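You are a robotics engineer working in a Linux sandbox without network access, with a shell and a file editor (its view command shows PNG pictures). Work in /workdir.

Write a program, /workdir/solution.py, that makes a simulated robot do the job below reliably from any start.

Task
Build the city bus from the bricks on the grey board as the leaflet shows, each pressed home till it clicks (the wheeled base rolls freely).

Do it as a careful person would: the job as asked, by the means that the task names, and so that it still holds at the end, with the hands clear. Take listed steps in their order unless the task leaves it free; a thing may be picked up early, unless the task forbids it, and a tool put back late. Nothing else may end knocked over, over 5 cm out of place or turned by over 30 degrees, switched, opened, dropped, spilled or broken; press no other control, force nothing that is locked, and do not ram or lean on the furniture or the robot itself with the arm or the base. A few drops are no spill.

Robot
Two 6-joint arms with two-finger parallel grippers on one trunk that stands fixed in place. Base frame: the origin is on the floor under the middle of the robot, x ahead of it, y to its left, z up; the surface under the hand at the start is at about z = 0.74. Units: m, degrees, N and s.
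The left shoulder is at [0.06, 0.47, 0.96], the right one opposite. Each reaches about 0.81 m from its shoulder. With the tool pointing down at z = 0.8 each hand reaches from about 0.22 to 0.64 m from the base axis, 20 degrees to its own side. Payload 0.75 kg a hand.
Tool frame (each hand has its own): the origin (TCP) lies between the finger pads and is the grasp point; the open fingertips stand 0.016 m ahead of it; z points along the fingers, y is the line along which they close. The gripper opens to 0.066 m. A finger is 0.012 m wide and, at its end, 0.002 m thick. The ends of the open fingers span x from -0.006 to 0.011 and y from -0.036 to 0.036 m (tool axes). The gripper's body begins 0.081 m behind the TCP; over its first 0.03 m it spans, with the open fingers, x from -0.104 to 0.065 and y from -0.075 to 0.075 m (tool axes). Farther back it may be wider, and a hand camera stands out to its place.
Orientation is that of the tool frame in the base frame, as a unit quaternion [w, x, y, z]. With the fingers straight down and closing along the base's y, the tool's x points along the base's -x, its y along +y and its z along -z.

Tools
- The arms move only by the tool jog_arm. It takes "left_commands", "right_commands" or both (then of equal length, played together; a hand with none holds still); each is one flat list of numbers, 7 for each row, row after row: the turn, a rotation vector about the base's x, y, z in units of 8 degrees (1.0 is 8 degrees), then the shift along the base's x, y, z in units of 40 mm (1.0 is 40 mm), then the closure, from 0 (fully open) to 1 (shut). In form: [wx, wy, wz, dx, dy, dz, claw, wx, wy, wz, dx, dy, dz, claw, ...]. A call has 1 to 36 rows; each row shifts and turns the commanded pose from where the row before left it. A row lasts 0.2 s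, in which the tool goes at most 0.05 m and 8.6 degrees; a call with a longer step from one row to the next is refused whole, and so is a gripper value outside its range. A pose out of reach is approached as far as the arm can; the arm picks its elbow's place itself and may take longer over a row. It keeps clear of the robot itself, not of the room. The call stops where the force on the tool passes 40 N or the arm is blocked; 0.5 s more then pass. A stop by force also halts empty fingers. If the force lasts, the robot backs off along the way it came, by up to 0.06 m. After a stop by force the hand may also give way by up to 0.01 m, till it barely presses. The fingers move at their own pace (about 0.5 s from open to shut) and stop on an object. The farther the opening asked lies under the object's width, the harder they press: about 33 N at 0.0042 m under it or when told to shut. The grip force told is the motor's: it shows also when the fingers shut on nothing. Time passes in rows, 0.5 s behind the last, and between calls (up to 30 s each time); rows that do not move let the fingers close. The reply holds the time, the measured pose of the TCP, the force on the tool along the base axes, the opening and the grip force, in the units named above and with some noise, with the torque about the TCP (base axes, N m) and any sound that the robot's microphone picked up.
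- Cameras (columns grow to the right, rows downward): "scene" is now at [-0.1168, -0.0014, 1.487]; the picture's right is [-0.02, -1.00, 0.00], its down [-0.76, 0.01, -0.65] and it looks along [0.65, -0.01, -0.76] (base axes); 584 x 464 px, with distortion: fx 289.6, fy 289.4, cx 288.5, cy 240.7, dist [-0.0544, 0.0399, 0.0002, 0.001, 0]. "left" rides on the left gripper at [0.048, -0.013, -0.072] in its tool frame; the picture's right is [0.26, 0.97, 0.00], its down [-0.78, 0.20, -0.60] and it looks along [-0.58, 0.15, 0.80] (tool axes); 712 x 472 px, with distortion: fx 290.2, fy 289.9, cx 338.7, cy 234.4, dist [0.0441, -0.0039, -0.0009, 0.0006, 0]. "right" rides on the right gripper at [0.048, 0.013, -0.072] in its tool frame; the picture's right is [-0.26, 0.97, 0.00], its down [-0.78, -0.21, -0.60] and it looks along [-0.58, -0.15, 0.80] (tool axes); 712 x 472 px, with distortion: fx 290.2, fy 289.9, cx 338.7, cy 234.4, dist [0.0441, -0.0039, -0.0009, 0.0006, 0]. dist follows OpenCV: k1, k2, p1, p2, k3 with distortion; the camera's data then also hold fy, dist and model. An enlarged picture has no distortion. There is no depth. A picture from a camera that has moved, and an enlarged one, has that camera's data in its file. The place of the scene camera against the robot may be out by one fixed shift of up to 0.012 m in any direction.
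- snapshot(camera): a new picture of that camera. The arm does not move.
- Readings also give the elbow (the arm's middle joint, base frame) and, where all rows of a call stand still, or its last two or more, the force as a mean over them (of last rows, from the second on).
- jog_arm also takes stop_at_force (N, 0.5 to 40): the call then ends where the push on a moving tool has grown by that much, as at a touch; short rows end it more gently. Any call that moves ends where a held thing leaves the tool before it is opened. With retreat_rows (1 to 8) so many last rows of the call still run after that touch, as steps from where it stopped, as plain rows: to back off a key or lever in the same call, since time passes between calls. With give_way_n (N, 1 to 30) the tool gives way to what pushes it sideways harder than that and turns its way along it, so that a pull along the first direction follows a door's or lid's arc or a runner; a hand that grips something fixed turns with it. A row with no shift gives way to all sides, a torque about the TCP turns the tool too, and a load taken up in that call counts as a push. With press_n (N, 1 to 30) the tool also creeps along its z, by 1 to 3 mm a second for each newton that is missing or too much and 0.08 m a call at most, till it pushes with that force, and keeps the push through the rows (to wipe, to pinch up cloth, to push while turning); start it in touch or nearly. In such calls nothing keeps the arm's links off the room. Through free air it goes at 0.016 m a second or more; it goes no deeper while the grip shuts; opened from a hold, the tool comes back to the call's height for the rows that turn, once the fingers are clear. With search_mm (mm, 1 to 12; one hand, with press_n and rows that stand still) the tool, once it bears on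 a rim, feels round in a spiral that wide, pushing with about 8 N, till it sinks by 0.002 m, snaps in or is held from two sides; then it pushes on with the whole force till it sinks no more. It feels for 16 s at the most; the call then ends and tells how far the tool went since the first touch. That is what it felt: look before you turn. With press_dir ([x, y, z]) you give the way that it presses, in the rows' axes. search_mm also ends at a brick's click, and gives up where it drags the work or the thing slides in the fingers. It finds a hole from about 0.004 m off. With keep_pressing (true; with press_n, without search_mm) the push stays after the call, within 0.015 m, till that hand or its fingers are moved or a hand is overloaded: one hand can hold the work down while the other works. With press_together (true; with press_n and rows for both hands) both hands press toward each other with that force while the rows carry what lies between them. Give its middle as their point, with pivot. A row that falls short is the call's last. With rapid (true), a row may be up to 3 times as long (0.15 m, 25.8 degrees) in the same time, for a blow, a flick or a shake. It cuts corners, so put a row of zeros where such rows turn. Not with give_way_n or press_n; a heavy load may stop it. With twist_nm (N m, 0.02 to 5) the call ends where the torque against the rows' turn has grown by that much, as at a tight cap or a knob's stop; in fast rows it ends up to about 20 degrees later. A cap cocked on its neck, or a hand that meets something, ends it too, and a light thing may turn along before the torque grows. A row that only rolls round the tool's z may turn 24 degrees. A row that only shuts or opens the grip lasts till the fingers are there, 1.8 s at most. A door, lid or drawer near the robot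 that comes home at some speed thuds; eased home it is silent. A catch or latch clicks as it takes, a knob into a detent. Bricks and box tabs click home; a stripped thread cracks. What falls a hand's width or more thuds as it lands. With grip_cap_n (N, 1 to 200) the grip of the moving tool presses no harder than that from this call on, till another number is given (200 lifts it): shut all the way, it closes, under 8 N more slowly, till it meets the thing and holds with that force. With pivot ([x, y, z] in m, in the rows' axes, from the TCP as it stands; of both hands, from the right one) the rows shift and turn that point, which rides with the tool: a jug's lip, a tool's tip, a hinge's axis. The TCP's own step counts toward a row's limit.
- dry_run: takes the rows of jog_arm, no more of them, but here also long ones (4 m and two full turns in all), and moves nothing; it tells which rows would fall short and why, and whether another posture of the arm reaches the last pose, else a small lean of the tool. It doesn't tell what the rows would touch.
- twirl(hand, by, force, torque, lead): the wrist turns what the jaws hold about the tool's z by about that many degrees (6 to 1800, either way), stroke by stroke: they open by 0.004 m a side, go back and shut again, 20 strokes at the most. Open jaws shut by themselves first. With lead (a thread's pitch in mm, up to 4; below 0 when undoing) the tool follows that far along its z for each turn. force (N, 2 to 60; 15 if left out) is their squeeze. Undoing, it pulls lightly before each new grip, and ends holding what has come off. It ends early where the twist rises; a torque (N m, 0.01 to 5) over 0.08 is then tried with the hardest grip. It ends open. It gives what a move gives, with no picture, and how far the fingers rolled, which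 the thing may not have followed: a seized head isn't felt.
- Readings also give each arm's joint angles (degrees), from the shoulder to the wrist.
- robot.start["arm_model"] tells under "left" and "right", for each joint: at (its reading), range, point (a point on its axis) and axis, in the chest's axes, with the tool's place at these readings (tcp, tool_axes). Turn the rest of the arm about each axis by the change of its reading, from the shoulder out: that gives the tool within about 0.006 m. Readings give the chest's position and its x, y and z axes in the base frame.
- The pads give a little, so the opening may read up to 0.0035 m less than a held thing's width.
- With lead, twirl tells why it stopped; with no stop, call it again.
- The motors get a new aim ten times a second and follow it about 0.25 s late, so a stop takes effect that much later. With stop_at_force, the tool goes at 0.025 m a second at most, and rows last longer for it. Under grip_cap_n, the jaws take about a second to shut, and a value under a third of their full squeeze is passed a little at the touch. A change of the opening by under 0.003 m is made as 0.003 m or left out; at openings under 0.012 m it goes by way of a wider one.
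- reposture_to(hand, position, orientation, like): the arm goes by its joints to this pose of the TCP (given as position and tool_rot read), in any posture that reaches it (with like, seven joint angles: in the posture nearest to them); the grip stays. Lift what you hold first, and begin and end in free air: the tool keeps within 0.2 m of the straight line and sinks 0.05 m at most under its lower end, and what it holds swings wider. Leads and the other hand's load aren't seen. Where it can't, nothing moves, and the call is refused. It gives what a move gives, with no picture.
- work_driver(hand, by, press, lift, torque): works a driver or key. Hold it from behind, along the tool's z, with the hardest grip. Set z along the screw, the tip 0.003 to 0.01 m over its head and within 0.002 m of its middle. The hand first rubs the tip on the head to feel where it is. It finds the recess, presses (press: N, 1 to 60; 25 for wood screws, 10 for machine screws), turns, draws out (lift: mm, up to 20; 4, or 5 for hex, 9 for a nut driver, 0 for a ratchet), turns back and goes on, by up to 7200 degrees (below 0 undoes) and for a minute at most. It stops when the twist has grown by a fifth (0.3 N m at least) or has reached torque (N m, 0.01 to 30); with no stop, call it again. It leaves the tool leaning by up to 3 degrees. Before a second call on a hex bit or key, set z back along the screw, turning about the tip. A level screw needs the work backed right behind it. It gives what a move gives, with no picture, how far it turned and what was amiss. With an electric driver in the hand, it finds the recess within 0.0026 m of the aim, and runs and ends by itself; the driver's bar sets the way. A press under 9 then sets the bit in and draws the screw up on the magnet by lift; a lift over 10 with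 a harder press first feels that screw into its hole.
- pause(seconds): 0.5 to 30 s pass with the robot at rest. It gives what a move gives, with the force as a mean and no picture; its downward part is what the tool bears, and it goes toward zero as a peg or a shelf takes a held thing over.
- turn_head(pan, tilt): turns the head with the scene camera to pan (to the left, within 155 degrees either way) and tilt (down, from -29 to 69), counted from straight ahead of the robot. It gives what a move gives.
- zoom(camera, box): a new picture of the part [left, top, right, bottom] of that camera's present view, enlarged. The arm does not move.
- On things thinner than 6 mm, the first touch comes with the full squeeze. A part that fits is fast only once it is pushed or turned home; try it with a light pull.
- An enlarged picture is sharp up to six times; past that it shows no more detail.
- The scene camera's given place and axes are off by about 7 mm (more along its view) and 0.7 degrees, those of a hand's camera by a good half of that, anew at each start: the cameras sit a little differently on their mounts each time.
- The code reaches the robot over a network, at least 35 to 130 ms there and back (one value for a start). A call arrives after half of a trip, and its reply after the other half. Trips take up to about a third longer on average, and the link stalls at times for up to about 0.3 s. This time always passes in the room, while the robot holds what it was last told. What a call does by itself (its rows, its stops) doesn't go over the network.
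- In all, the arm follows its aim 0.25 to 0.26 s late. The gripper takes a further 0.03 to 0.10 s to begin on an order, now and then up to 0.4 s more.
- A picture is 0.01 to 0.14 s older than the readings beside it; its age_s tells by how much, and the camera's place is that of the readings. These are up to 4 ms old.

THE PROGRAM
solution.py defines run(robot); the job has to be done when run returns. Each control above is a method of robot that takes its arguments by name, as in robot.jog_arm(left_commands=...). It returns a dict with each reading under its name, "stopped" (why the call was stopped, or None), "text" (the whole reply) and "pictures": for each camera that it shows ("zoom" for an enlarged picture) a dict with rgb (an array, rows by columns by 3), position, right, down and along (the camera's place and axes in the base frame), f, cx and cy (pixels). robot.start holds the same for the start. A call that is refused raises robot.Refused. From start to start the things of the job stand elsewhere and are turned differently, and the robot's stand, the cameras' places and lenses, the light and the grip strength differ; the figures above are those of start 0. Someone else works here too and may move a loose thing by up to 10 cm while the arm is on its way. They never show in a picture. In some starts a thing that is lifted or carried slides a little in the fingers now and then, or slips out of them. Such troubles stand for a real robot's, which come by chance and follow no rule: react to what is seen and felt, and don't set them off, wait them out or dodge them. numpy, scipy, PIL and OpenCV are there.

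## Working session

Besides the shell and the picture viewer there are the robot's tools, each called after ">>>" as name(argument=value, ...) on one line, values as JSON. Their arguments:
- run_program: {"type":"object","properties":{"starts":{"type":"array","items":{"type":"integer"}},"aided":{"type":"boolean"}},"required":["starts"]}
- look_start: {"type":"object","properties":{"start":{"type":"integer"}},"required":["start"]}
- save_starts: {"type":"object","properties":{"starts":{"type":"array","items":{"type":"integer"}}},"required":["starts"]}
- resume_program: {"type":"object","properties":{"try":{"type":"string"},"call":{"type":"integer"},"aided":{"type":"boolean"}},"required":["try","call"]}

Start 0 reads:
t: 0.0
left_position: [0.3125, 0.1654, 1.0703]
left_tool_rot: [-0.004, 0.002, 1.0, 0.005]
left_wrist_force: [0.1, 0.6, -0.4]
left_moment: [0.04, 0.03, 0.01]
left_width: 0.066
left_finger_force: 0.0
left_joint angles: [50.4, 7.7, 0.0, 78.3, 0.0, 94.8, 50.1]
left_elbow: [0.123, 0.393, 1.249]
right_position: [0.3681, -0.1961, 1.0102]
right_tool_rot: [-0.005, -0.002, 1.0, -0.006]
right_wrist_force: [-0.6, 0.3, 0.3]
right_moment: [0.04, -0.03, 0.01]
right_width: 0.066
right_finger_force: 0.1
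right_joint angles: [41.6, 11.3, 0.0, 84.9, 0.0, 84.7, 41.4]
right_elbow: [0.1479, -0.3921, 1.242]
chest position: [-0.0001, -0.0, 0.9601]
chest axes: [[1.0, 0.0, 0.0], [0.0, 1.0, 0.0], [0.0, 0.0, 1.0]]
head pan, tilt: [-0.9, 49.8]
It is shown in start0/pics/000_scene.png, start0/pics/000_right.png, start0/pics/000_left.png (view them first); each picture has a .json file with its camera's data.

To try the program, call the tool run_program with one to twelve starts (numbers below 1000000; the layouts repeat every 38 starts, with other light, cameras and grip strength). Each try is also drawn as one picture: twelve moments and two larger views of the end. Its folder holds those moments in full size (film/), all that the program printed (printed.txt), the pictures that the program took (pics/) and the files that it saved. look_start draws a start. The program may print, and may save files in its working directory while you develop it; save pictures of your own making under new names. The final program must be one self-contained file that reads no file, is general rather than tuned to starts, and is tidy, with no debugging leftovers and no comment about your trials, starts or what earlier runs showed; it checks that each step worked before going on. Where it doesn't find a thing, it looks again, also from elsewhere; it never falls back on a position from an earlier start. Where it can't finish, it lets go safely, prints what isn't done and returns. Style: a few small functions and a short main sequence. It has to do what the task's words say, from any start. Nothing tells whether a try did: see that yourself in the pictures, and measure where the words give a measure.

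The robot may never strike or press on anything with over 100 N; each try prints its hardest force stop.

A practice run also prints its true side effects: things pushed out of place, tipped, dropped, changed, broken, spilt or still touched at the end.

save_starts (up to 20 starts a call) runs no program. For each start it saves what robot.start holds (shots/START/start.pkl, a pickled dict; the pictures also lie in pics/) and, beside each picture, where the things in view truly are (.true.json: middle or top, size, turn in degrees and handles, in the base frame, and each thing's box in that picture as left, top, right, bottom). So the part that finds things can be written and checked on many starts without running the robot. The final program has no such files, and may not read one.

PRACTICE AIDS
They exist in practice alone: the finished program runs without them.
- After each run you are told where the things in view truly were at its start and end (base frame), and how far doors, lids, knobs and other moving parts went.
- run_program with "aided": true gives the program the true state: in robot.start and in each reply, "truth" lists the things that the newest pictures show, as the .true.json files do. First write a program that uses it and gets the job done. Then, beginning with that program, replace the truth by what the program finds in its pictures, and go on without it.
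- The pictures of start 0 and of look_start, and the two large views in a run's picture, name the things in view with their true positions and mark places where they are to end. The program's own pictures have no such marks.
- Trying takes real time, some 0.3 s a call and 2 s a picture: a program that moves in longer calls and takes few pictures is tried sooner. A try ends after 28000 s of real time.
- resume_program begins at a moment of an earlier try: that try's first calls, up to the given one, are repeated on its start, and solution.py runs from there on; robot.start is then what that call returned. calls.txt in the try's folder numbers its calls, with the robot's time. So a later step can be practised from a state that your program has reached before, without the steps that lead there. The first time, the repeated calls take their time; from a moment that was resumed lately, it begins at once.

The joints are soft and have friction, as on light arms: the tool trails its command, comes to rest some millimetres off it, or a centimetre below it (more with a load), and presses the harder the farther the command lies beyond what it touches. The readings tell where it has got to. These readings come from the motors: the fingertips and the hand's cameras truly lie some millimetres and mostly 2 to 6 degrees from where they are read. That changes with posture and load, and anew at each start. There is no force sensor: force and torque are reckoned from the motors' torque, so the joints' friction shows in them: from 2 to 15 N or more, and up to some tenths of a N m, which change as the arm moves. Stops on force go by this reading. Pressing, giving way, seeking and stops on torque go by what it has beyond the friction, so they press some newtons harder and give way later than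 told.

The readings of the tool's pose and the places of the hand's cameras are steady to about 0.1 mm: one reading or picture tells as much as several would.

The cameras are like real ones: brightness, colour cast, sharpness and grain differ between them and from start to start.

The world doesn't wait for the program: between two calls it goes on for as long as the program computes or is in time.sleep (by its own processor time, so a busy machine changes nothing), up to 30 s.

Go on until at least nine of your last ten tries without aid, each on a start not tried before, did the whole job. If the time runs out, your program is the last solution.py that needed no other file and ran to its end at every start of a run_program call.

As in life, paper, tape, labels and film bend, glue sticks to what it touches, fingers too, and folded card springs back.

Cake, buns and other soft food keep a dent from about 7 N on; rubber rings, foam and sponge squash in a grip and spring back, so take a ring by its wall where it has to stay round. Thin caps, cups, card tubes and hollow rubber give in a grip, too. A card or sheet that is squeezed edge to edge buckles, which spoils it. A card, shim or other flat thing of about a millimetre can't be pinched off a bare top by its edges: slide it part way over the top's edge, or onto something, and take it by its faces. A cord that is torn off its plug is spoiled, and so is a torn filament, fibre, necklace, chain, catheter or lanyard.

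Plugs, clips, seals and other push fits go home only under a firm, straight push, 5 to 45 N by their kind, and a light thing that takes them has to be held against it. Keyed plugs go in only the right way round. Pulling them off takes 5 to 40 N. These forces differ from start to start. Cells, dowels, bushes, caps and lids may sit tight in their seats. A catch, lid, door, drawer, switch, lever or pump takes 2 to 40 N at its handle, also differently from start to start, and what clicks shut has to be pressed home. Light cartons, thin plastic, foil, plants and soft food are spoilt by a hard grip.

```bash
cd /workdir; ls -laR . | head -50; cat start0/pics/*.json; nproc; free -g; python3 -c "import cv2, numpy, scipy; print(cv2.__version__, numpy.__version__, scipy.__version__)"
```

```text
.:
total 16
drwxr-xr-x  4 agent agent 4096 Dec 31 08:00 .
drwxr-xr-x 22 root  root  4096 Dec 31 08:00 ..
drwxr-xr-x  2 agent agent 4096 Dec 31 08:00 pics
drwxr-xr-x  3 agent agent 4096 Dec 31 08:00 start0

./pics:
total 8
drwxr-xr-x 2 agent agent 4096 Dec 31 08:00 .
drwxr-xr-x 4 agent agent 4096 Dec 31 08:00 ..

./start0:
total 12
drwxr-xr-x 3 agent agent 4096 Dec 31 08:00 .
drwxr-xr-x 4 agent agent 4096 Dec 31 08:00 ..
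drwxr-xr-x 2 agent agent 4096 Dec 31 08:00 pics

./start0/pics:
total 1216
drwxr-xr-x 2 agent agent   4096 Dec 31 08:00 .
drwxr-xr-x 3 agent agent   4096 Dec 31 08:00 ..
-rw-r--r-- 1 agent agent    277 Jan  1  1970 000_left.json
-rw-r--r-- 1 agent agent 368297 Jan  1  1970 000_left.png
-rw-r--r-- 1 agent agent    278 Jan  1  1970 000_right.json
-rw-r--r-- 1 agent agent 468669 Jan  1  1970 000_right.png
-rw-r--r-- 1 agent agent    277 Jan  1  1970 000_scene.json
-rw-r--r-- 1 agent agent 380941 Jan  1  1970 000_scene.png
{"position": [0.2649, 0.1519, 1.1435], "right": [-0.2532, 0.9673, 0.0132], "down": [0.7804, 0.1962, 0.5937], "along": [0.5718, 0.1606, -0.8046], "f": 290.2, "cx": 338.7, "cy": 234.4, "fy": 289.9, "dist": [0.0441, -0.0039, -0.0009, 0.0006, 0], "model": "radial", "age_s": 0.101}{"position": [0.3208, -0.1824, 1.0829], "right": [0.2515, 0.9678, -0.0129], "down": [0.7823, -0.1955, 0.5915], "along": [0.5698, -0.1588, -0.8063], "f": 290.2, "cx": 338.7, "cy": 234.4, "fy": 289.9, "dist": [0.0441, -0.0039, -0.0009, 0.0006, 0], "model": "radial", "age_s": 0.1}{"position": [-0.1168, -0.0014, 1.487], "right": [-0.0153, -0.9999, 0.0], "down": [-0.7636, 0.0117, -0.6456], "along": [0.6455, -0.0099, -0.7637], "f": 289.6, "cx": 288.5, "cy": 240.7, "fy": 289.4, "dist": [-0.0544, 0.0399, 0.0002, 0.001, 0], "model": "radial", "age_s": 0.108}2
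               total        used        free      shared  buff/cache   available
Mem:               3           0           3           0           0           3
Swap:              0           0           0
4.12.0 2.3.5 1.16.1
```

View /workdir/start0/pics/000_scene.png

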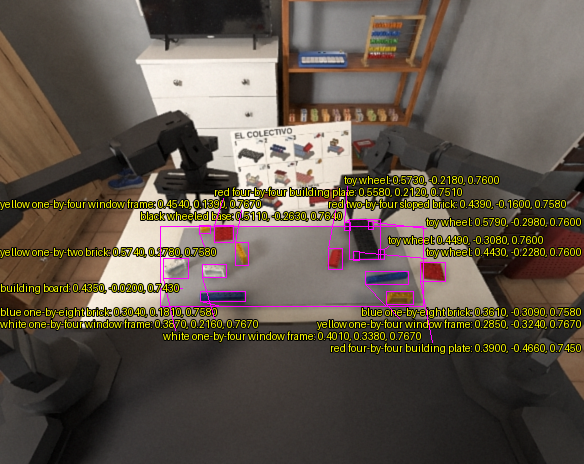

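View /workdir/start0/pics/000_right.png

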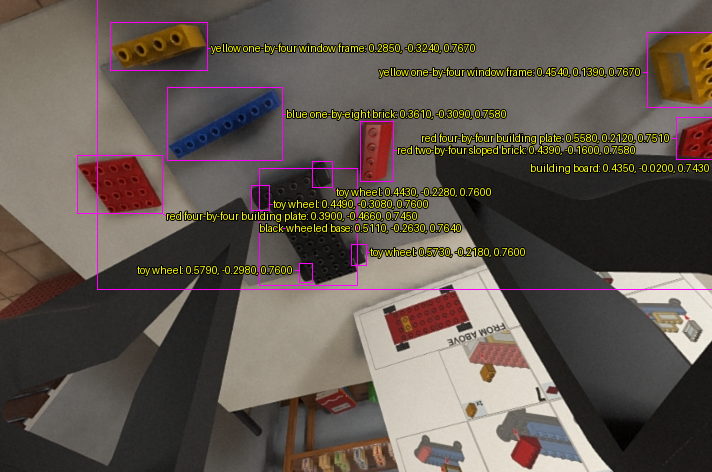

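View /workdir/start0/pics/000_left.png

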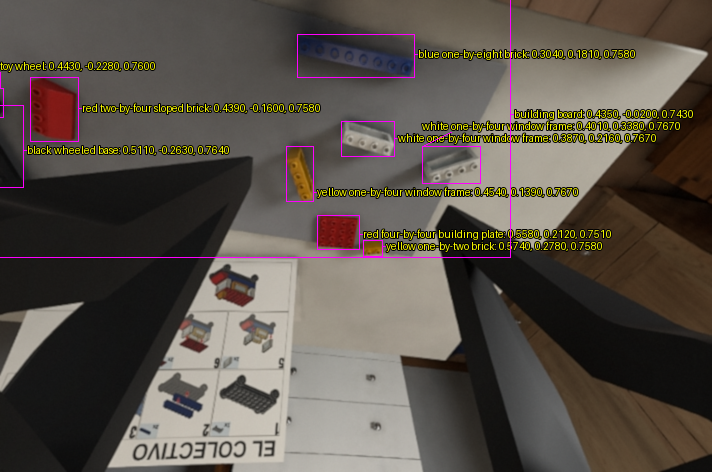

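>>> save_starts(starts=[0,1,2,3,4,5,6,7,8,9,10,11,12,13,14,15,16,17,18,19])

```text
shots/0: start.pkl, pics/000_scene.true.json, pics/000_right.true.json, pics/000_left.true.json
shots/1: start.pkl, pics/000_scene.true.json, pics/000_right.true.json, pics/000_left.true.json
shots/2: start.pkl, pics/000_scene.true.json, pics/000_right.true.json, pics/000_left.true.json
shots/3: start.pkl, pics/000_scene.true.json, pics/000_right.true.json, pics/000_left.true.json
shots/4: start.pkl, pics/000_scene.true.json, pics/000_right.true.json, pics/000_left.true.json
shots/5: start.pkl, pics/000_scene.true.json, pics/000_right.true.json, pics/000_left.true.json
shots/6: start.pkl, pics/000_scene.true.json, pics/000_right.true.json, pics/000_left.true.json
shots/7: start.pkl, pics/000_scene.true.json, pics/000_right.true.json, pics/000_left.true.json
shots/8: start.pkl, pics/000_scene.true.json, pics/000_right.true.json, pics/000_left.true.json
shots/9: start.pkl, pics/000_scene.true.json, pics/000_right.true.json, pics/000_left.true.json
shots/10: start.pkl, pics/000_scene.true.json, pics/000_right.true.json, pics/000_left.true.json
shots/11: start.pkl, pics/000_scene.true.json, pics/000_right.true.json, pics/000_left.true.json
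shots/12: start.pkl, pics/000_scene.true.json, pics/000_right.true.json, pics/000_left.true.json
shots/13: start.pkl, pics/000_scene.true.json, pics/000_right.true.json, pics/000_left.true.json
shots/14: start.pkl, pics/000_scene.true.json, pics/000_right.true.json, pics/000_left.true.json
shots/15: start.pkl, pics/000_scene.true.json, pics/000_right.true.json, pics/000_left.true.json
shots/16: start.pkl, pics/000_scene.true.json, pics/000_right.true.json, pics/000_left.true.json
shots/17: start.pkl, pics/000_scene.true.json, pics/000_right.true.json, pics/000_left.true.json
shots/18: start.pkl, pics/000_scene.true.json, pics/000_right.true.json, pics/000_left.true.json
shots/19: start.pkl, pics/000_scene.true.json, pics/000_right.true.json, pics/000_left.true.json
```

```bash
cd /workdir; cat > solution.py <<'EOF'
import numpy as np
def run(robot):
    print({k: v for k, v in robot.start.items() if k not in ('pictures',)})
    r = robot.zoom(camera="scene", box=[220, 110, 365, 220])
    print({k: v for k, v in r.items() if k not in ('pictures',)})
    for k,p in r['pictures'].items():
        print(k, {a:(b if a!='rgb' else b.shape) for a,b in p.items()})
    r = robot.zoom(camera="scene", box=[228, 120, 298, 175])
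    r = robot.zoom(camera="scene", box=[288, 120, 358, 175])
    r = robot.zoom(camera="scene", box=[228, 160, 298, 215])
    r = robot.zoom(camera="scene", box=[288, 160, 358, 215])
    r = robot.zoom(camera="scene", box=[150, 200, 300, 320])
    r = robot.zoom(camera="scene", box=[300, 200, 450, 320])
    for k,p in r['pictures'].items():
        print(k, {a:(b if a!='rgb' else b.shape) for a,b in p.items()})
EOF
```

```text
(no output)
```

>>> run_program(starts=[0], aided=true)

```text
start 0: the program ran to its end; ended at 1 s after 7 calls; force stops 0; side effects: none; picture: runs/002_start0/film.png
truly, at the start (base frame, m): black wheeled base middle [0.511, -0.263, 0.764], turned -176.0 degrees; blue one-by-eight brick middle [0.361, -0.309, 0.758], turned 98.0 degrees; blue one-by-eight brick middle [0.304, 0.181, 0.758], turned -88.0 degrees; red two-by-four sloped brick middle [0.439, -0.16, 0.758], turned 71.0 degrees; yellow one-by-four window frame middle [0.285, -0.324, 0.767], turned 88.0 degrees; yellow one-by-four window frame middle [0.454, 0.139, 0.767], turned -155.0 degrees; white one-by-four window frame middle [0.387, 0.216, 0.767], turned -95.0 degrees; white one-by-four window frame middle [0.401, 0.338, 0.767], turned -59.0 degrees; red four-by-four building plate middle [0.558, 0.212, 0.751], turned 6.0 degrees; red four-by-four building plate middle [0.39, -0.466, 0.745], turned -99.0 degrees; yellow one-by-two brick middle [0.574, 0.278, 0.758], turned 110.0 degrees; toy wheel middle [0.443, -0.228, 0.76], turned to 0.0 degrees (shut 0.0, open 360.0); toy wheel middle [0.449, -0.308, 0.76], turned to 0.0 degrees (shut 0.0, open 360.0); toy wheel middle [0.573, -0.218, 0.76], turned to 0.0 degrees (shut 0.0, open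 360.0); building board middle [0.435, -0.02, 0.743], turned -90.0 degrees; toy wheel middle [0.579, -0.298, 0.76], turned to 0.0 degrees (shut 0.0, open 360.0)
truly, at the end (base frame, m): black wheeled base middle [0.511, -0.263, 0.764], turned -176.0 degrees; blue one-by-eight brick middle [0.361, -0.309, 0.758], turned 98.0 degrees; blue one-by-eight brick middle [0.304, 0.181, 0.758], turned -88.0 degrees; red two-by-four sloped brick middle [0.439, -0.16, 0.758], turned 71.0 degrees; yellow one-by-four window frame middle [0.285, -0.324, 0.767], turned 88.0 degrees; yellow one-by-four window frame middle [0.454, 0.139, 0.767], turned -155.0 degrees; white one-by-four window frame middle [0.387, 0.216, 0.767], turned -95.0 degrees; white one-by-four window frame middle [0.401, 0.338, 0.767], turned -59.0 degrees; red four-by-four building plate middle [0.558, 0.212, 0.751], turned 6.0 degrees; red four-by-four building plate middle [0.39, -0.466, 0.745], turned -99.0 degrees; yellow one-by-two brick middle [0.574, 0.278, 0.758], turned 110.0 degrees; toy wheel middle [0.443, -0.228, 0.76], turned to 0.0 degrees (shut 0.0, open 360.0); toy wheel middle [0.449, -0.308, 0.76], turned to 0.0 degrees (shut 0.0, open 360.0); toy wheel middle [0.573, -0.218, 0.76], turned to 0.0 degrees (shut 0.0, open 360.0); building board middle [0.435, -0.02, 0.743], turned -90.0 degrees; toy wheel middle [0.579, -0.298, 0.76], turned to 0.0 degrees (shut 0.0, open 360.0)
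truly, parts that move: toy wheel turns from 0 (shut) to 360 (open) degrees: 0 at the start, 0 to 0 on the way, 0 at the end; toy wheel turns from 0 (shut) to 360 (open) degrees: 0 at the start, 0 to 0 on the way, 0 at the end; toy wheel turns from 0 (shut) to 360 (open) degrees: 0 at the start, 0 to 0 on the way, 0 at the end; toy wheel turns from 0 (shut) to 360 (open) degrees: 0 at the start, 0 to 0 on the way, 0 at the end
one-by-four window frame', 'centre': [0.285, -0.324, 0.767], 'size': [0.064, 0.016, 0.043], 'yaw': 88.0, 'tilt': 0, 'foot_top_z': [0.746, 0.789]}, {'name': 'yellow one-by-four window frame', 'centre': [0.454, 0.139, 0.767], 'size': [0.064, 0.016, 0.043], 'yaw': -155.0, 'tilt': 0, 'foot_top_z': [0.746, 0.789]}, {'name': 'white one-by-four window frame', 'centre': [0.387, 0.216, 0.767], 'size': [0.064, 0.016, 0.043], 'yaw': -95.0, 'tilt': 0, 'foot_top_z': [0.746, 0.789]}, {'name': 'white one-by-four window frame', 'centre': [0.401, 0.338, 0.767], 'size': [0.064, 0.016, 0.043], 'yaw': -59.0, 'tilt': 0, 'foot_top_z': [0.746, 0.789]}, {'name': 'red four-by-four building plate', 'centre': [0.558, 0.212, 0.751], 'size': [0.064, 0.064, 0.011], 'yaw': 6.0, 'tilt': 0, 'foot_top_z': [0.746, 0.757]}, {'name': 'red four-by-four building plate', 'centre': [0.39, -0.466, 0.745], 'size': [0.064, 0.064, 0.011], 'yaw': -99.0, 'tilt': 0, 'foot_top_z': [0.74, 0.751]}, {'name': 'yellow one-by-two brick', 'centre': [0.574, 0.278, 0.758], 'size': [0.032, 0.016, 0.023], 'yaw': 110.0, 'tilt': 0, 'foot_top_z': [0.746, 0.769]}, {'name': 'toy wheel', 'centre': [0.443, -0.228, 0.76], 'moves': 'turns', 'axis': [0.07, -1.0, 0.0], 'pivot': [0.443, -0.228, 0.76], 'now': 0.0, 'shut_open': [0.0, 360.0]}, {'name': 'toy wheel', 'centre': [0.449, -0.308, 0.76], 'moves': 'turns', 'axis':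 [0.07, -1.0, 0.0], 'pivot': [0.449, -0.308, 0.76], 'now': 0.0, 'shut_open': [0.0, 360.0]}, {'name': 'toy wheel', 'centre': [0.573, -0.218, 0.76], 'moves': 'turns', 'axis': [0.07, -1.0, 0.0], 'pivot': [0.573, -0.218, 0.76], 'now': 0.0, 'shut_open': [0.0, 360.0]}, {'name': 'building board', 'centre': [0.435, -0.02, 0.743], 'size': [0.76, 0.31, 0.006], 'yaw': -90.0, 'tilt': 0, 'foot_top_z': [0.74, 0.746]}, {'name': 'toy wheel', 'centre': [0.579, -0.298, 0.76], 'moves': 'turns', 'axis': [0.07, -1.0, 0.0], 'pivot': [0.579, -0.298, 0.76], 'now': 0.0, 'shut_open': [0.0, 360.0]}]}
zoom {'position': array([-1.168e-01, -1.400e-03,  1.487e+00]), 'right': array([-0.0153, -0.9999,  0.    ]), 'down': array([-0.7636,  0.0117, -0.6456]), 'along': array([ 0.6455, -0.0099, -0.7637]), 'f': 1152.4, 'cx': 276.1, 'cy': 535.7, 'age_s': 0.098, 'rgb': (462, 584, 3)}
zoom {'position': array([-1.168e-01, -1.400e-03,  1.487e+00]), 'right': array([-0.0153, -0.9999,  0.    ]), 'down': array([-0.7636,  0.0117, -0.6456]), 'along': array([ 0.6455, -0.0099, -0.7637]), 'f': 1098.8, 'cx': -40.4, 'cy': 156.5, 'age_s': 0.103, 'rgb': (462, 584, 3)}
```

```bash
cd /workdir; ls -R runs; cat runs/002_start0/printed.txt | cut -c1-6000; cat runs/002_start0/calls.txt; cat shots/0/pics/000_scene.true.json
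```

```text
runs:
002_start0

runs/002_start0:
calls.txt
film
film.png
pics
printed.txt
solution.py

runs/002_start0/film:
00_0s.png
01_0s.png
02_0s.png
03_0s.png
04_0s.png
05_0s.png
06_1s.png
07_1s.png
08_1s.png
09_1s.png
10_1s.png
11_1s.png

runs/002_start0/pics:
000_left.json
000_left.png
000_right.json
000_right.png
000_scene.json
000_scene.png
001_zoom.json
001_zoom.png
002_zoom.json
002_zoom.png
003_zoom.json
003_zoom.png
004_zoom.json
004_zoom.png
005_zoom.json
005_zoom.png
006_zoom.json
006_zoom.png
007_zoom.json
007_zoom.png
{'stopped': None, 'text': 't: 0.0\nleft_position: [0.3125, 0.1654, 1.0703]\nleft_tool_rot: [-0.004, 0.002, 1.0, 0.005]\nleft_wrist_force: [0.1, 0.6, -0.4]\nleft_moment: [0.04, 0.03, 0.01]\nleft_width: 0.066\nleft_finger_force: 0.0\nleft_joint angles: [50.4, 7.7, 0.0, 78.3, 0.0, 94.8, 50.1]\nleft_elbow: [0.123, 0.393, 1.249]\nright_position: [0.3681, -0.1961, 1.0102]\nright_tool_rot: [-0.005, -0.002, 1.0, -0.006]\nright_wrist_force: [-0.6, 0.3, 0.3]\nright_moment: [0.04, -0.03, 0.01]\nright_width: 0.066\nright_finger_force: 0.1\nright_joint angles: [41.6, 11.3, 0.0, 84.9, 0.0, 84.7, 41.4]\nright_elbow: [0.1479, -0.3921, 1.242]\nchest position: [-0.0001, -0.0, 0.9601]\nchest axes: [[1.0, 0.0, 0.0], [0.0, 1.0, 0.0], [0.0, 0.0, 1.0]]\nhead pan, tilt: [-0.9, 49.8]', 't': 0.0, 'left_position': [0.3125, 0.1654, 1.0703], 'left_tool_rot': [-0.004, 0.002, 1.0, 0.005], 'left_wrist_force': [0.1, 0.6, -0.4], 'left_moment': [0.04, 0.03, 0.01], 'left_width': 0.066, 'left_finger_force': 0.0, 'left_joint angles': [50.4, 7.7, 0.0, 78.3, 0.0, 94.8, 50.1], 'left_elbow': [0.123, 0.393, 1.249], 'right_position': [0.3681, -0.1961, 1.0102], 'right_tool_rot': [-0.005, -0.002, 1.0, -0.006], 'right_wrist_force': [-0.6, 0.3, 0.3], 'right_moment': [0.04, -0.03, 0.01],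 'right_width': 0.066, 'right_finger_force': 0.1, 'right_joint angles': [41.6, 11.3, 0.0, 84.9, 0.0, 84.7, 41.4], 'right_elbow': [0.1479, -0.3921, 1.242], 'chest position': [-0.0001, -0.0, 0.9601], 'chest axes': [[1.0, 0.0, 0.0], [0.0, 1.0, 0.0], [0.0, 0.0, 1.0]], 'head pan, tilt': [-0.9, 49.8], 'truth': [{'name': 'black wheeled base', 'centre': [0.511, -0.263, 0.764], 'size': [0.16, 0.09, 0.036], 'yaw': -176.0, 'tilt': 0, 'foot_top_z': [0.746, 0.782]}, {'name': 'blue one-by-eight brick', 'centre': [0.361, -0.309, 0.758], 'size': [0.128, 0.016, 0.023], 'yaw': 98.0, 'tilt': 0, 'foot_top_z': [0.746, 0.769]}, {'name': 'blue one-by-eight brick', 'centre': [0.304, 0.181, 0.758], 'size': [0.128, 0.016, 0.023], 'yaw': -88.0, 'tilt': 0, 'foot_top_z': [0.746, 0.769]}, {'name': 'red two-by-four sloped brick', 'centre': [0.439, -0.16, 0.758], 'size': [0.032, 0.064, 0.023], 'yaw': 71.0, 'tilt': 0, 'foot_top_z': [0.746, 0.769]}, {'name': 'yellow one-by-four window frame', 'centre': [0.285, -0.324, 0.767], 'size': [0.064, 0.016, 0.043], 'yaw': 88.0, 'tilt': 0, 'foot_top_z': [0.746, 0.789]}, {'name': 'yellow one-by-four window frame', 'centre': [0.454, 0.139, 0.767], 'size': [0.064, 0.016, 0.043], 'yaw': -155.0, 'tilt': 0, 'foot_top_z': [0.746, 0.789]}, {'name': 'white one-by-four window frame', 'centre': [0.387, 0.216, 0.767], 'size': [0.064, 0.016, 0.043], 'yaw': -95.0, 'tilt': 0, 'foot_top_z': [0.746, 0.789]}, {'name': 'white one-by-four window frame', 'centre': [0.401, 0.338, 0.767], 'size': [0.064, 0.016, 0.043], 'yaw': -59.0, 'tilt': 0, 'foot_top_z': [0.746, 0.789]}, {'name': 'red four-by-four building plate', 'centre': [0.558, 0.212, 0.751], 'size': [0.064, 0.064, 0.011], 'yaw': 6.0, 'tilt': 0, 'foot_top_z': [0.746, 0.757]}, {'name': 'red four-by-four building plate', 'centre':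 [0.39, -0.466, 0.745], 'size': [0.064, 0.064, 0.011], 'yaw': -99.0, 'tilt': 0, 'foot_top_z': [0.74, 0.751]}, {'name': 'yellow one-by-two brick', 'centre': [0.574, 0.278, 0.758], 'size': [0.032, 0.016, 0.023], 'yaw': 110.0, 'tilt': 0, 'foot_top_z': [0.746, 0.769]}, {'name': 'toy wheel', 'centre': [0.443, -0.228, 0.76], 'moves': 'turns', 'axis': [0.07, -1.0, 0.0], 'pivot': [0.443, -0.228, 0.76], 'now': 0.0, 'shut_open': [0.0, 360.0]}, {'name': 'toy wheel', 'centre': [0.449, -0.308, 0.76], 'moves': 'turns', 'axis': [0.07, -1.0, 0.0], 'pivot': [0.449, -0.308, 0.76], 'now': 0.0, 'shut_open': [0.0, 360.0]}, {'name': 'toy wheel', 'centre': [0.573, -0.218, 0.76], 'moves': 'turns', 'axis': [0.07, -1.0, 0.0], 'pivot': [0.573, -0.218, 0.76], 'now': 0.0, 'shut_open': [0.0, 360.0]}, {'name': 'building board', 'centre': [0.435, -0.02, 0.743], 'size': [0.76, 0.31, 0.006], 'yaw': -90.0, 'tilt': 0, 'foot_top_z': [0.74, 0.746]}, {'name': 'toy wheel', 'centre': [0.579, -0.298, 0.76], 'moves': 'turns', 'axis': [0.07, -1.0, 0.0], 'pivot': [0.579, -0.298, 0.76], 'now': 0.0, 'shut_open': [0.0, 360.0]}], 'arm_model': {'left': {'at': [50.36, 7.74, 0.0, 78.28, 0.0, 94.81, 50.09], 'range': [[-175.0, 175.0], [-104.0, 70.0], [0.0, 0.0], [2.0, 178.0], [-175.0, 175.0], [-105.0, 126.0], [-175.0, 175.0]], 'point': [[0.06, 0.47, -0.048], [0.06, 0.47, 0.0], [0.06, 0.47, 0.0], [0.1234, 0.3935, 0.2893], [0.2507, 0.2398, 0.3031], [0.3143, 0.163, 0.3101], [0.3133, 0.1642, 0.2054]], 'axis': [[0.0, 0.0, -1.0], [0.7701, 0.6379, 0.0], [0.0, 0.0, 0.0], [0.7701, 0.6379, 0.0], [-0.6364, 0.7682, -0.0695], [0.7701, 0.6379, 0.0], [0.0093, -0.0111, 0.9999]], 'slides': [False, False, False, False, False, False, False], 'tcp': [0.3125, 0.1652, 0.1104], 'tool_axes': [[-1.0, 0.0039, 0.0085], [0.004, 0.9999, 0.0111], [-0.0085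, 0.0111, -0.9999]]}, 'right': {'at': [41.64, 11.33, 0.0, 84.91, -0.04, 84.71, 41.4], 'range': [[-175.0, 175.0], [-104.0, 70.0], [0.0, 0.0], [2.0, 178.0], [-175.0, 175.0], [-105.0, 126.0], [-175.0, 175.0]], 'point': [[0.06, -0.47, -0.0481], [0.06, -0.47, 0.0], [0.06, -0.47, 0.0], [0.1477, -0.392, 0.2825], [0.2962, -0.2599, 0.2607], [0.3705, -0.1939, 0.2499], [0.3693, -0.1951, 0.1452]], 'axis': [[0.0, 0.0, 1.0], [-0.6645, 0.7473, 0.0], [0.0, 0.0, 0.0], [-0.6645, 0.7473, 0.0], [0.7429, 0.6606, -0.1086], [-0.6645, 0.7472, -0.0007], [-0.0119, -0.0115, -0.9999]], 'slides': [False, False, False, False, False, False, False], 'tcp': [0.3682, -0.1962, 0.0502], 'tool_axes': [[-0.9999, -0.0034, 0.0111], [-0.0036, 0.9999, -0.0115], [-0.0111, -0.0115, -0.9999]]}}}
{'stopped': None, 'text': '3.98 times; it has an f, cx and cy of its own', '3.98 times; it has an f, cx and cy of its own': '', 'truth': [{'name': 'black wheeled base', 'centre': [0.511, -0.263, 0.764], 'size': [0.16, 0.09, 0.036], 'yaw': -176.0, 'tilt': 0, 'foot_top_z': [0.746, 0.782]}, {'name': 'blue one-by-eight brick', 'centre': [0.361, -0.309, 0.758], 'size': [0.128, 0.016, 0.023], 'yaw': 98.0, 'tilt': 0, 'foot_top_z': [0.746, 0.769]}, {'name': 'blue one-by-eight brick', 'centre': [0.304, 0.181, 0.758], 'size': [0.128, 0.016, 0.023], 'yaw': -88.0, 'tilt': 0, 'foot_top_z': [0.746, 0.769]}, {'name': 'red two-by-four sloped brick', 'centre': [0.439, -0.16, 0.758], 'size': [0.032, 0.064, 0.023], 'yaw': 71.0, 'tilt': 0, 'foot_top_z': [0.746, 0.769]}, {'name': 'yellow one-by-four window frame', 'centre': [0.285, -0.324, 0.767], 'size': [0.064, 0.016, 0.043], 'yaw': 88.0, 'tilt': 0, 'foot_top_z': [0.746, 0.789]}, {'name': 'yellow one-by-four window frame', 'centre': [0.454, 0.139, 0.767], 'size': [0.064, 0.016, 0.043], 'yaw':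 -155.0, 'tilt': 0, 'foot_top_z': [0.746, 0.789]}, {'name': 'white one-by-four window frame', 'centre': [0.387, 0.216, 0.767], 'size': [0.064, 0.016, 0.043], 'yaw': -95.0, 'tilt': 0, 'foot_top_z': [0.746, 0.789]}, {'name': 'white one-by-four window frame', 'centre': [0.401, 0.338, 0.767], 'size': [0.064, 0.016, 0.043], 'yaw': -59.0, 'tilt': 0, 'foot_top_z': [0.746, 0.789]}, {'name': 'red four-by-four building plate', 'centre': [0.558, 0.212, 0.751], 'size': [0.064, 0.064, 0.011], 'yaw': 6.0, 'tilt': 0, 'foot_top_z': [0.746, 0.757]}, {'name': 'red four-by-four building plate', 'centre': [0.39, -0.466, 0.745], 'size': [0.064, 0.064, 0.011], 'yaw': -99.0, 'tilt': 0, 'foot_top_z': [0.74, 0.751]}, {'name': 'yellow one-by-two brick', 'centre': [0.574, 0.278, 0.758], 'size': [0.032, 0.016, 0.023], 'yaw': 110.0, 'tilt': 0, 'foot_top_z': [0.746, 0.769]}, {'name': 'toy wheel', 'centre': [0.443, -0.228, 0.76], 'moves': 'turns', 'axis': [0.07, -1.0, 0.0], 'pivot': [0.443, -0.228, 0.76], 'now': 0.0, 'shut_open': [0.0, 360.0]}, {'name': 'toy wheel', 'centre': [0.449, -0.308, 0.76], 'moves': 'turns', 'axis': [0.07, -1.0, 0.0], 'pivot': [0.449, -0.308, 0.76], 'now': 0.0, 'shut_open': [0.0, 360.0]}, {'name': 'toy wheel', 'centre': [0.573, -0.218, 0.76], 'moves': 'turns', 'axis': [0.07, -1.0, 0.0], 'pivot': [0.573, -0.218, 0.76], 'now': 0.0, 'shut_open': [0.0, 360.0]}, {'name': 'building board', 'centre': [0.435, -0.02, 0.743], 'size': [0.76, 0.31, 0.006], 'yaw': -90.0, 'tilt': 0, 'foot_top_z': [0.74, 0.746]}, {'name': 'toy wheel', 'centre': [0.579, -0.298, 0.76], 'moves': 'turns', 'axis': [0.07, -1.0, 0.0], 'pivot': [0.579, -0.298, 0.76], 'now': 0.0, 'shut_open': [0.0, 360.0]}]}
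zoom {'position': array([-1.168e-01, -1.400e-03,  1.487e+00]), 'right': array([-0.0153, -0.9999,  0.    ]), 'down': array([-0.7636,  0.0117, -0.6456]), 'along': array([ 0.6455, -0.0099, -0.7637]), 'f': 1152.4, 'cx': 276.1, 'cy': 535.7, 'age_s': 0.098, 'rgb': (462, 584, 3)}
zoom {'position': array([-1.168e-01, -1.400e-03,  1.487e+00]), 'right': array([-0.0153, -0.9999,  0.    ]), 'down': array([-0.7636,  0.0117, -0.6456]), 'along': array([ 0.6455, -0.0099, -0.7637]), 'f': 1098.8, 'cx': -40.4, 'cy': 156.5, 'age_s': 0.103, 'rgb': (462, 584, 3)}
1 0.1 s zoom
2 0.2 s zoom
3 0.3 s zoom
4 0.4 s zoom
5 0.5 s zoom
6 0.6 s zoom
7 0.7 s zoom
{"time_s": 0.0, "things": [{"name": "black wheeled base", "centre": [0.511, -0.263, 0.764], "size": [0.16, 0.09, 0.036], "yaw": -176.0, "tilt": 0, "foot_top_z": [0.746, 0.782], "box": [349, 219, 380, 259]}, {"name": "blue one-by-eight brick", "centre": [0.361, -0.309, 0.758], "size": [0.128, 0.016, 0.023], "yaw": 98.0, "tilt": 0, "foot_top_z": [0.746, 0.769], "box": [365, 271, 408, 284]}, {"name": "blue one-by-eight brick", "centre": [0.304, 0.181, 0.758], "size": [0.128, 0.016, 0.023], "yaw": -88.0, "tilt": 0, "foot_top_z": [0.746, 0.769], "box": [200, 291, 245, 301]}, {"name": "red two-by-four sloped brick", "centre": [0.439, -0.16, 0.758], "size": [0.032, 0.064, 0.023], "yaw": 71.0, "tilt": 0, "foot_top_z": [0.746, 0.769], "box": [328, 248, 342, 269]}, {"name": "yellow one-by-four window frame", "centre": [0.285, -0.324, 0.767], "size": [0.064, 0.016, 0.043], "yaw": 88.0, "tilt": 0, "foot_top_z": [0.746, 0.789], "box": [386, 291, 413, 304]}, {"name": "yellow one-by-four window frame", "centre": [0.454, 0.139, 0.767], "size": [0.064, 0.016, 0.043], "yaw": -155.0, "tilt": 0, "foot_top_z": [0.746, 0.789], "box": [235, 242, 248, 265]}, {"name":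 "white one-by-four window frame", "centre": [0.387, 0.216, 0.767], "size": [0.064, 0.016, 0.043], "yaw": -95.0, "tilt": 0, "foot_top_z": [0.746, 0.789], "box": [202, 264, 226, 277]}, {"name": "white one-by-four window frame", "centre": [0.401, 0.338, 0.767], "size": [0.064, 0.016, 0.043], "yaw": -59.0, "tilt": 0, "foot_top_z": [0.746, 0.789], "box": [163, 258, 188, 278]}, {"name": "red four-by-four building plate", "centre": [0.558, 0.212, 0.751], "size": [0.064, 0.064, 0.011], "yaw": 6.0, "tilt": 0, "foot_top_z": [0.746, 0.757], "box": [214, 225, 233, 242]}, {"name": "red four-by-four building plate", "centre": [0.39, -0.466, 0.745], "size": [0.064, 0.064, 0.011], "yaw": -99.0, "tilt": 0, "foot_top_z": [0.74, 0.751], "box": [420, 262, 445, 281]}, {"name": "yellow one-by-two brick", "centre": [0.574, 0.278, 0.758], "size": [0.032, 0.016, 0.023], "yaw": 110.0, "tilt": 0, "foot_top_z": [0.746, 0.769], "box": [199, 225, 210, 233]}, {"name": "toy wheel", "centre": [0.443, -0.228, 0.76], "moves": "turns", "axis": [0.07, -1.0, 0.0], "pivot": [0.443, -0.228, 0.76], "now": 0.0, "shut_open": [0.0, 360.0], "box": [353, 251, 359, 260]}, {"name": "toy wheel", "centre": [0.449, -0.308, 0.76], "moves": "turns", "axis": [0.07, -1.0, 0.0], "pivot": [0.449, -0.308, 0.76], "now": 0.0, "shut_open": [0.0, 360.0], "box": [378, 249, 384, 259]}, {"name": "toy wheel", "centre": [0.573, -0.218, 0.76], "moves": "turns", "axis": [0.07, -1.0, 0.0], "pivot": [0.573, -0.218, 0.76], "now": 0.0, "shut_open": [0.0, 360.0], "box": [344, 222, 350, 230]}, {"name": "building board", "centre": [0.435, -0.02, 0.743], "size": [0.76, 0.31, 0.006], "yaw": -90.0, "tilt": 0, "foot_top_z": [0.74, 0.746], "box": [160, 226, 423, 306]}, {"name": "toy wheel", "centre": [0.579, -0.298, 0.76], "moves": "turns", "axis":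 [0.07, -1.0, 0.0], "pivot": [0.579, -0.298, 0.76], "now": 0.0, "shut_open": [0.0, 360.0], "box": [368, 221, 373, 229]}]}
```

View /workdir/runs/002_start0/film.png

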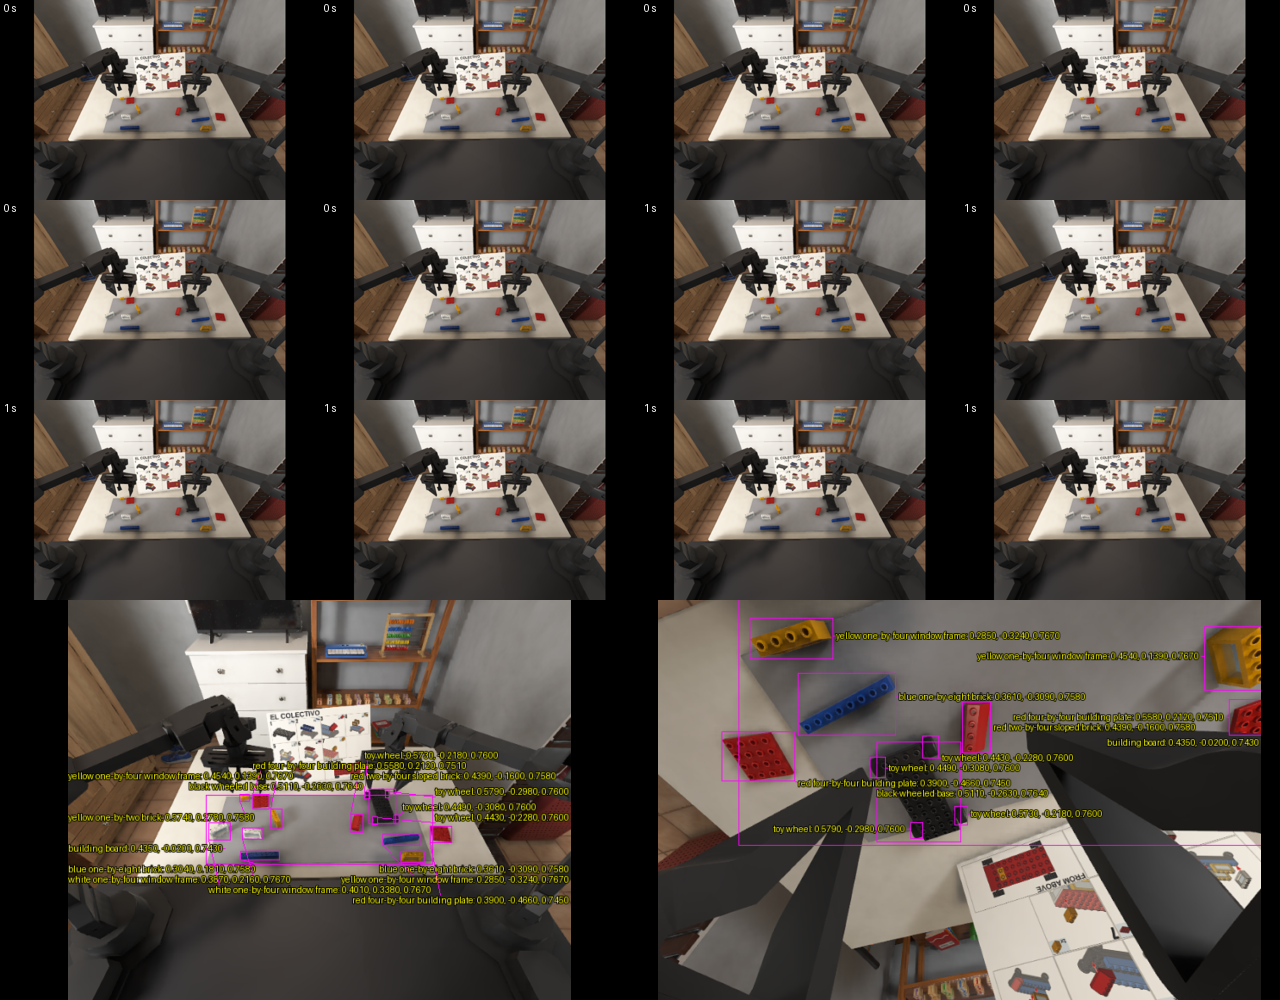

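View /workdir/runs/002_start0/pics/001_zoom.png

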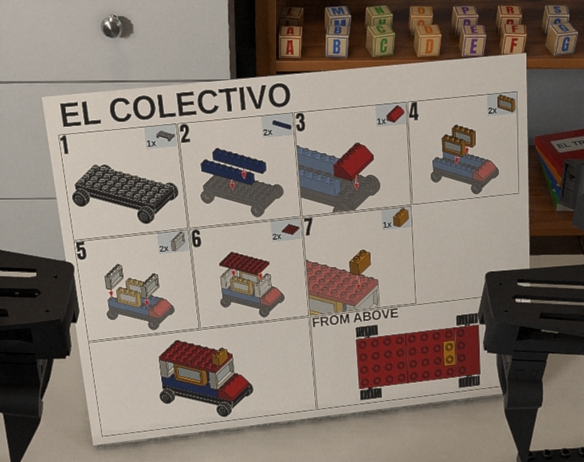

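```bash
cd /workdir; mkdir -p tmp; python3 -c "
import cv2, numpy as np
ims=[cv2.imread(f'runs/002_start0/pics/00{i}_zoom.png') for i in range(2,8)]
print([i.shape for i in ims])
ims=[cv2.resize(i,(584,462)) for i in ims]
cv2.imwrite('tmp/a.png', np.vstack([np.hstack(ims[0:2]),np.hstack(ims[2:4])]))
cv2.imwrite('tmp/b.png', np.hstack(ims[4:6]))
"
```

```text
[(462, 584, 3), (462, 584, 3), (462, 584, 3), (462, 584, 3), (462, 584, 3), (462, 584, 3)]
```

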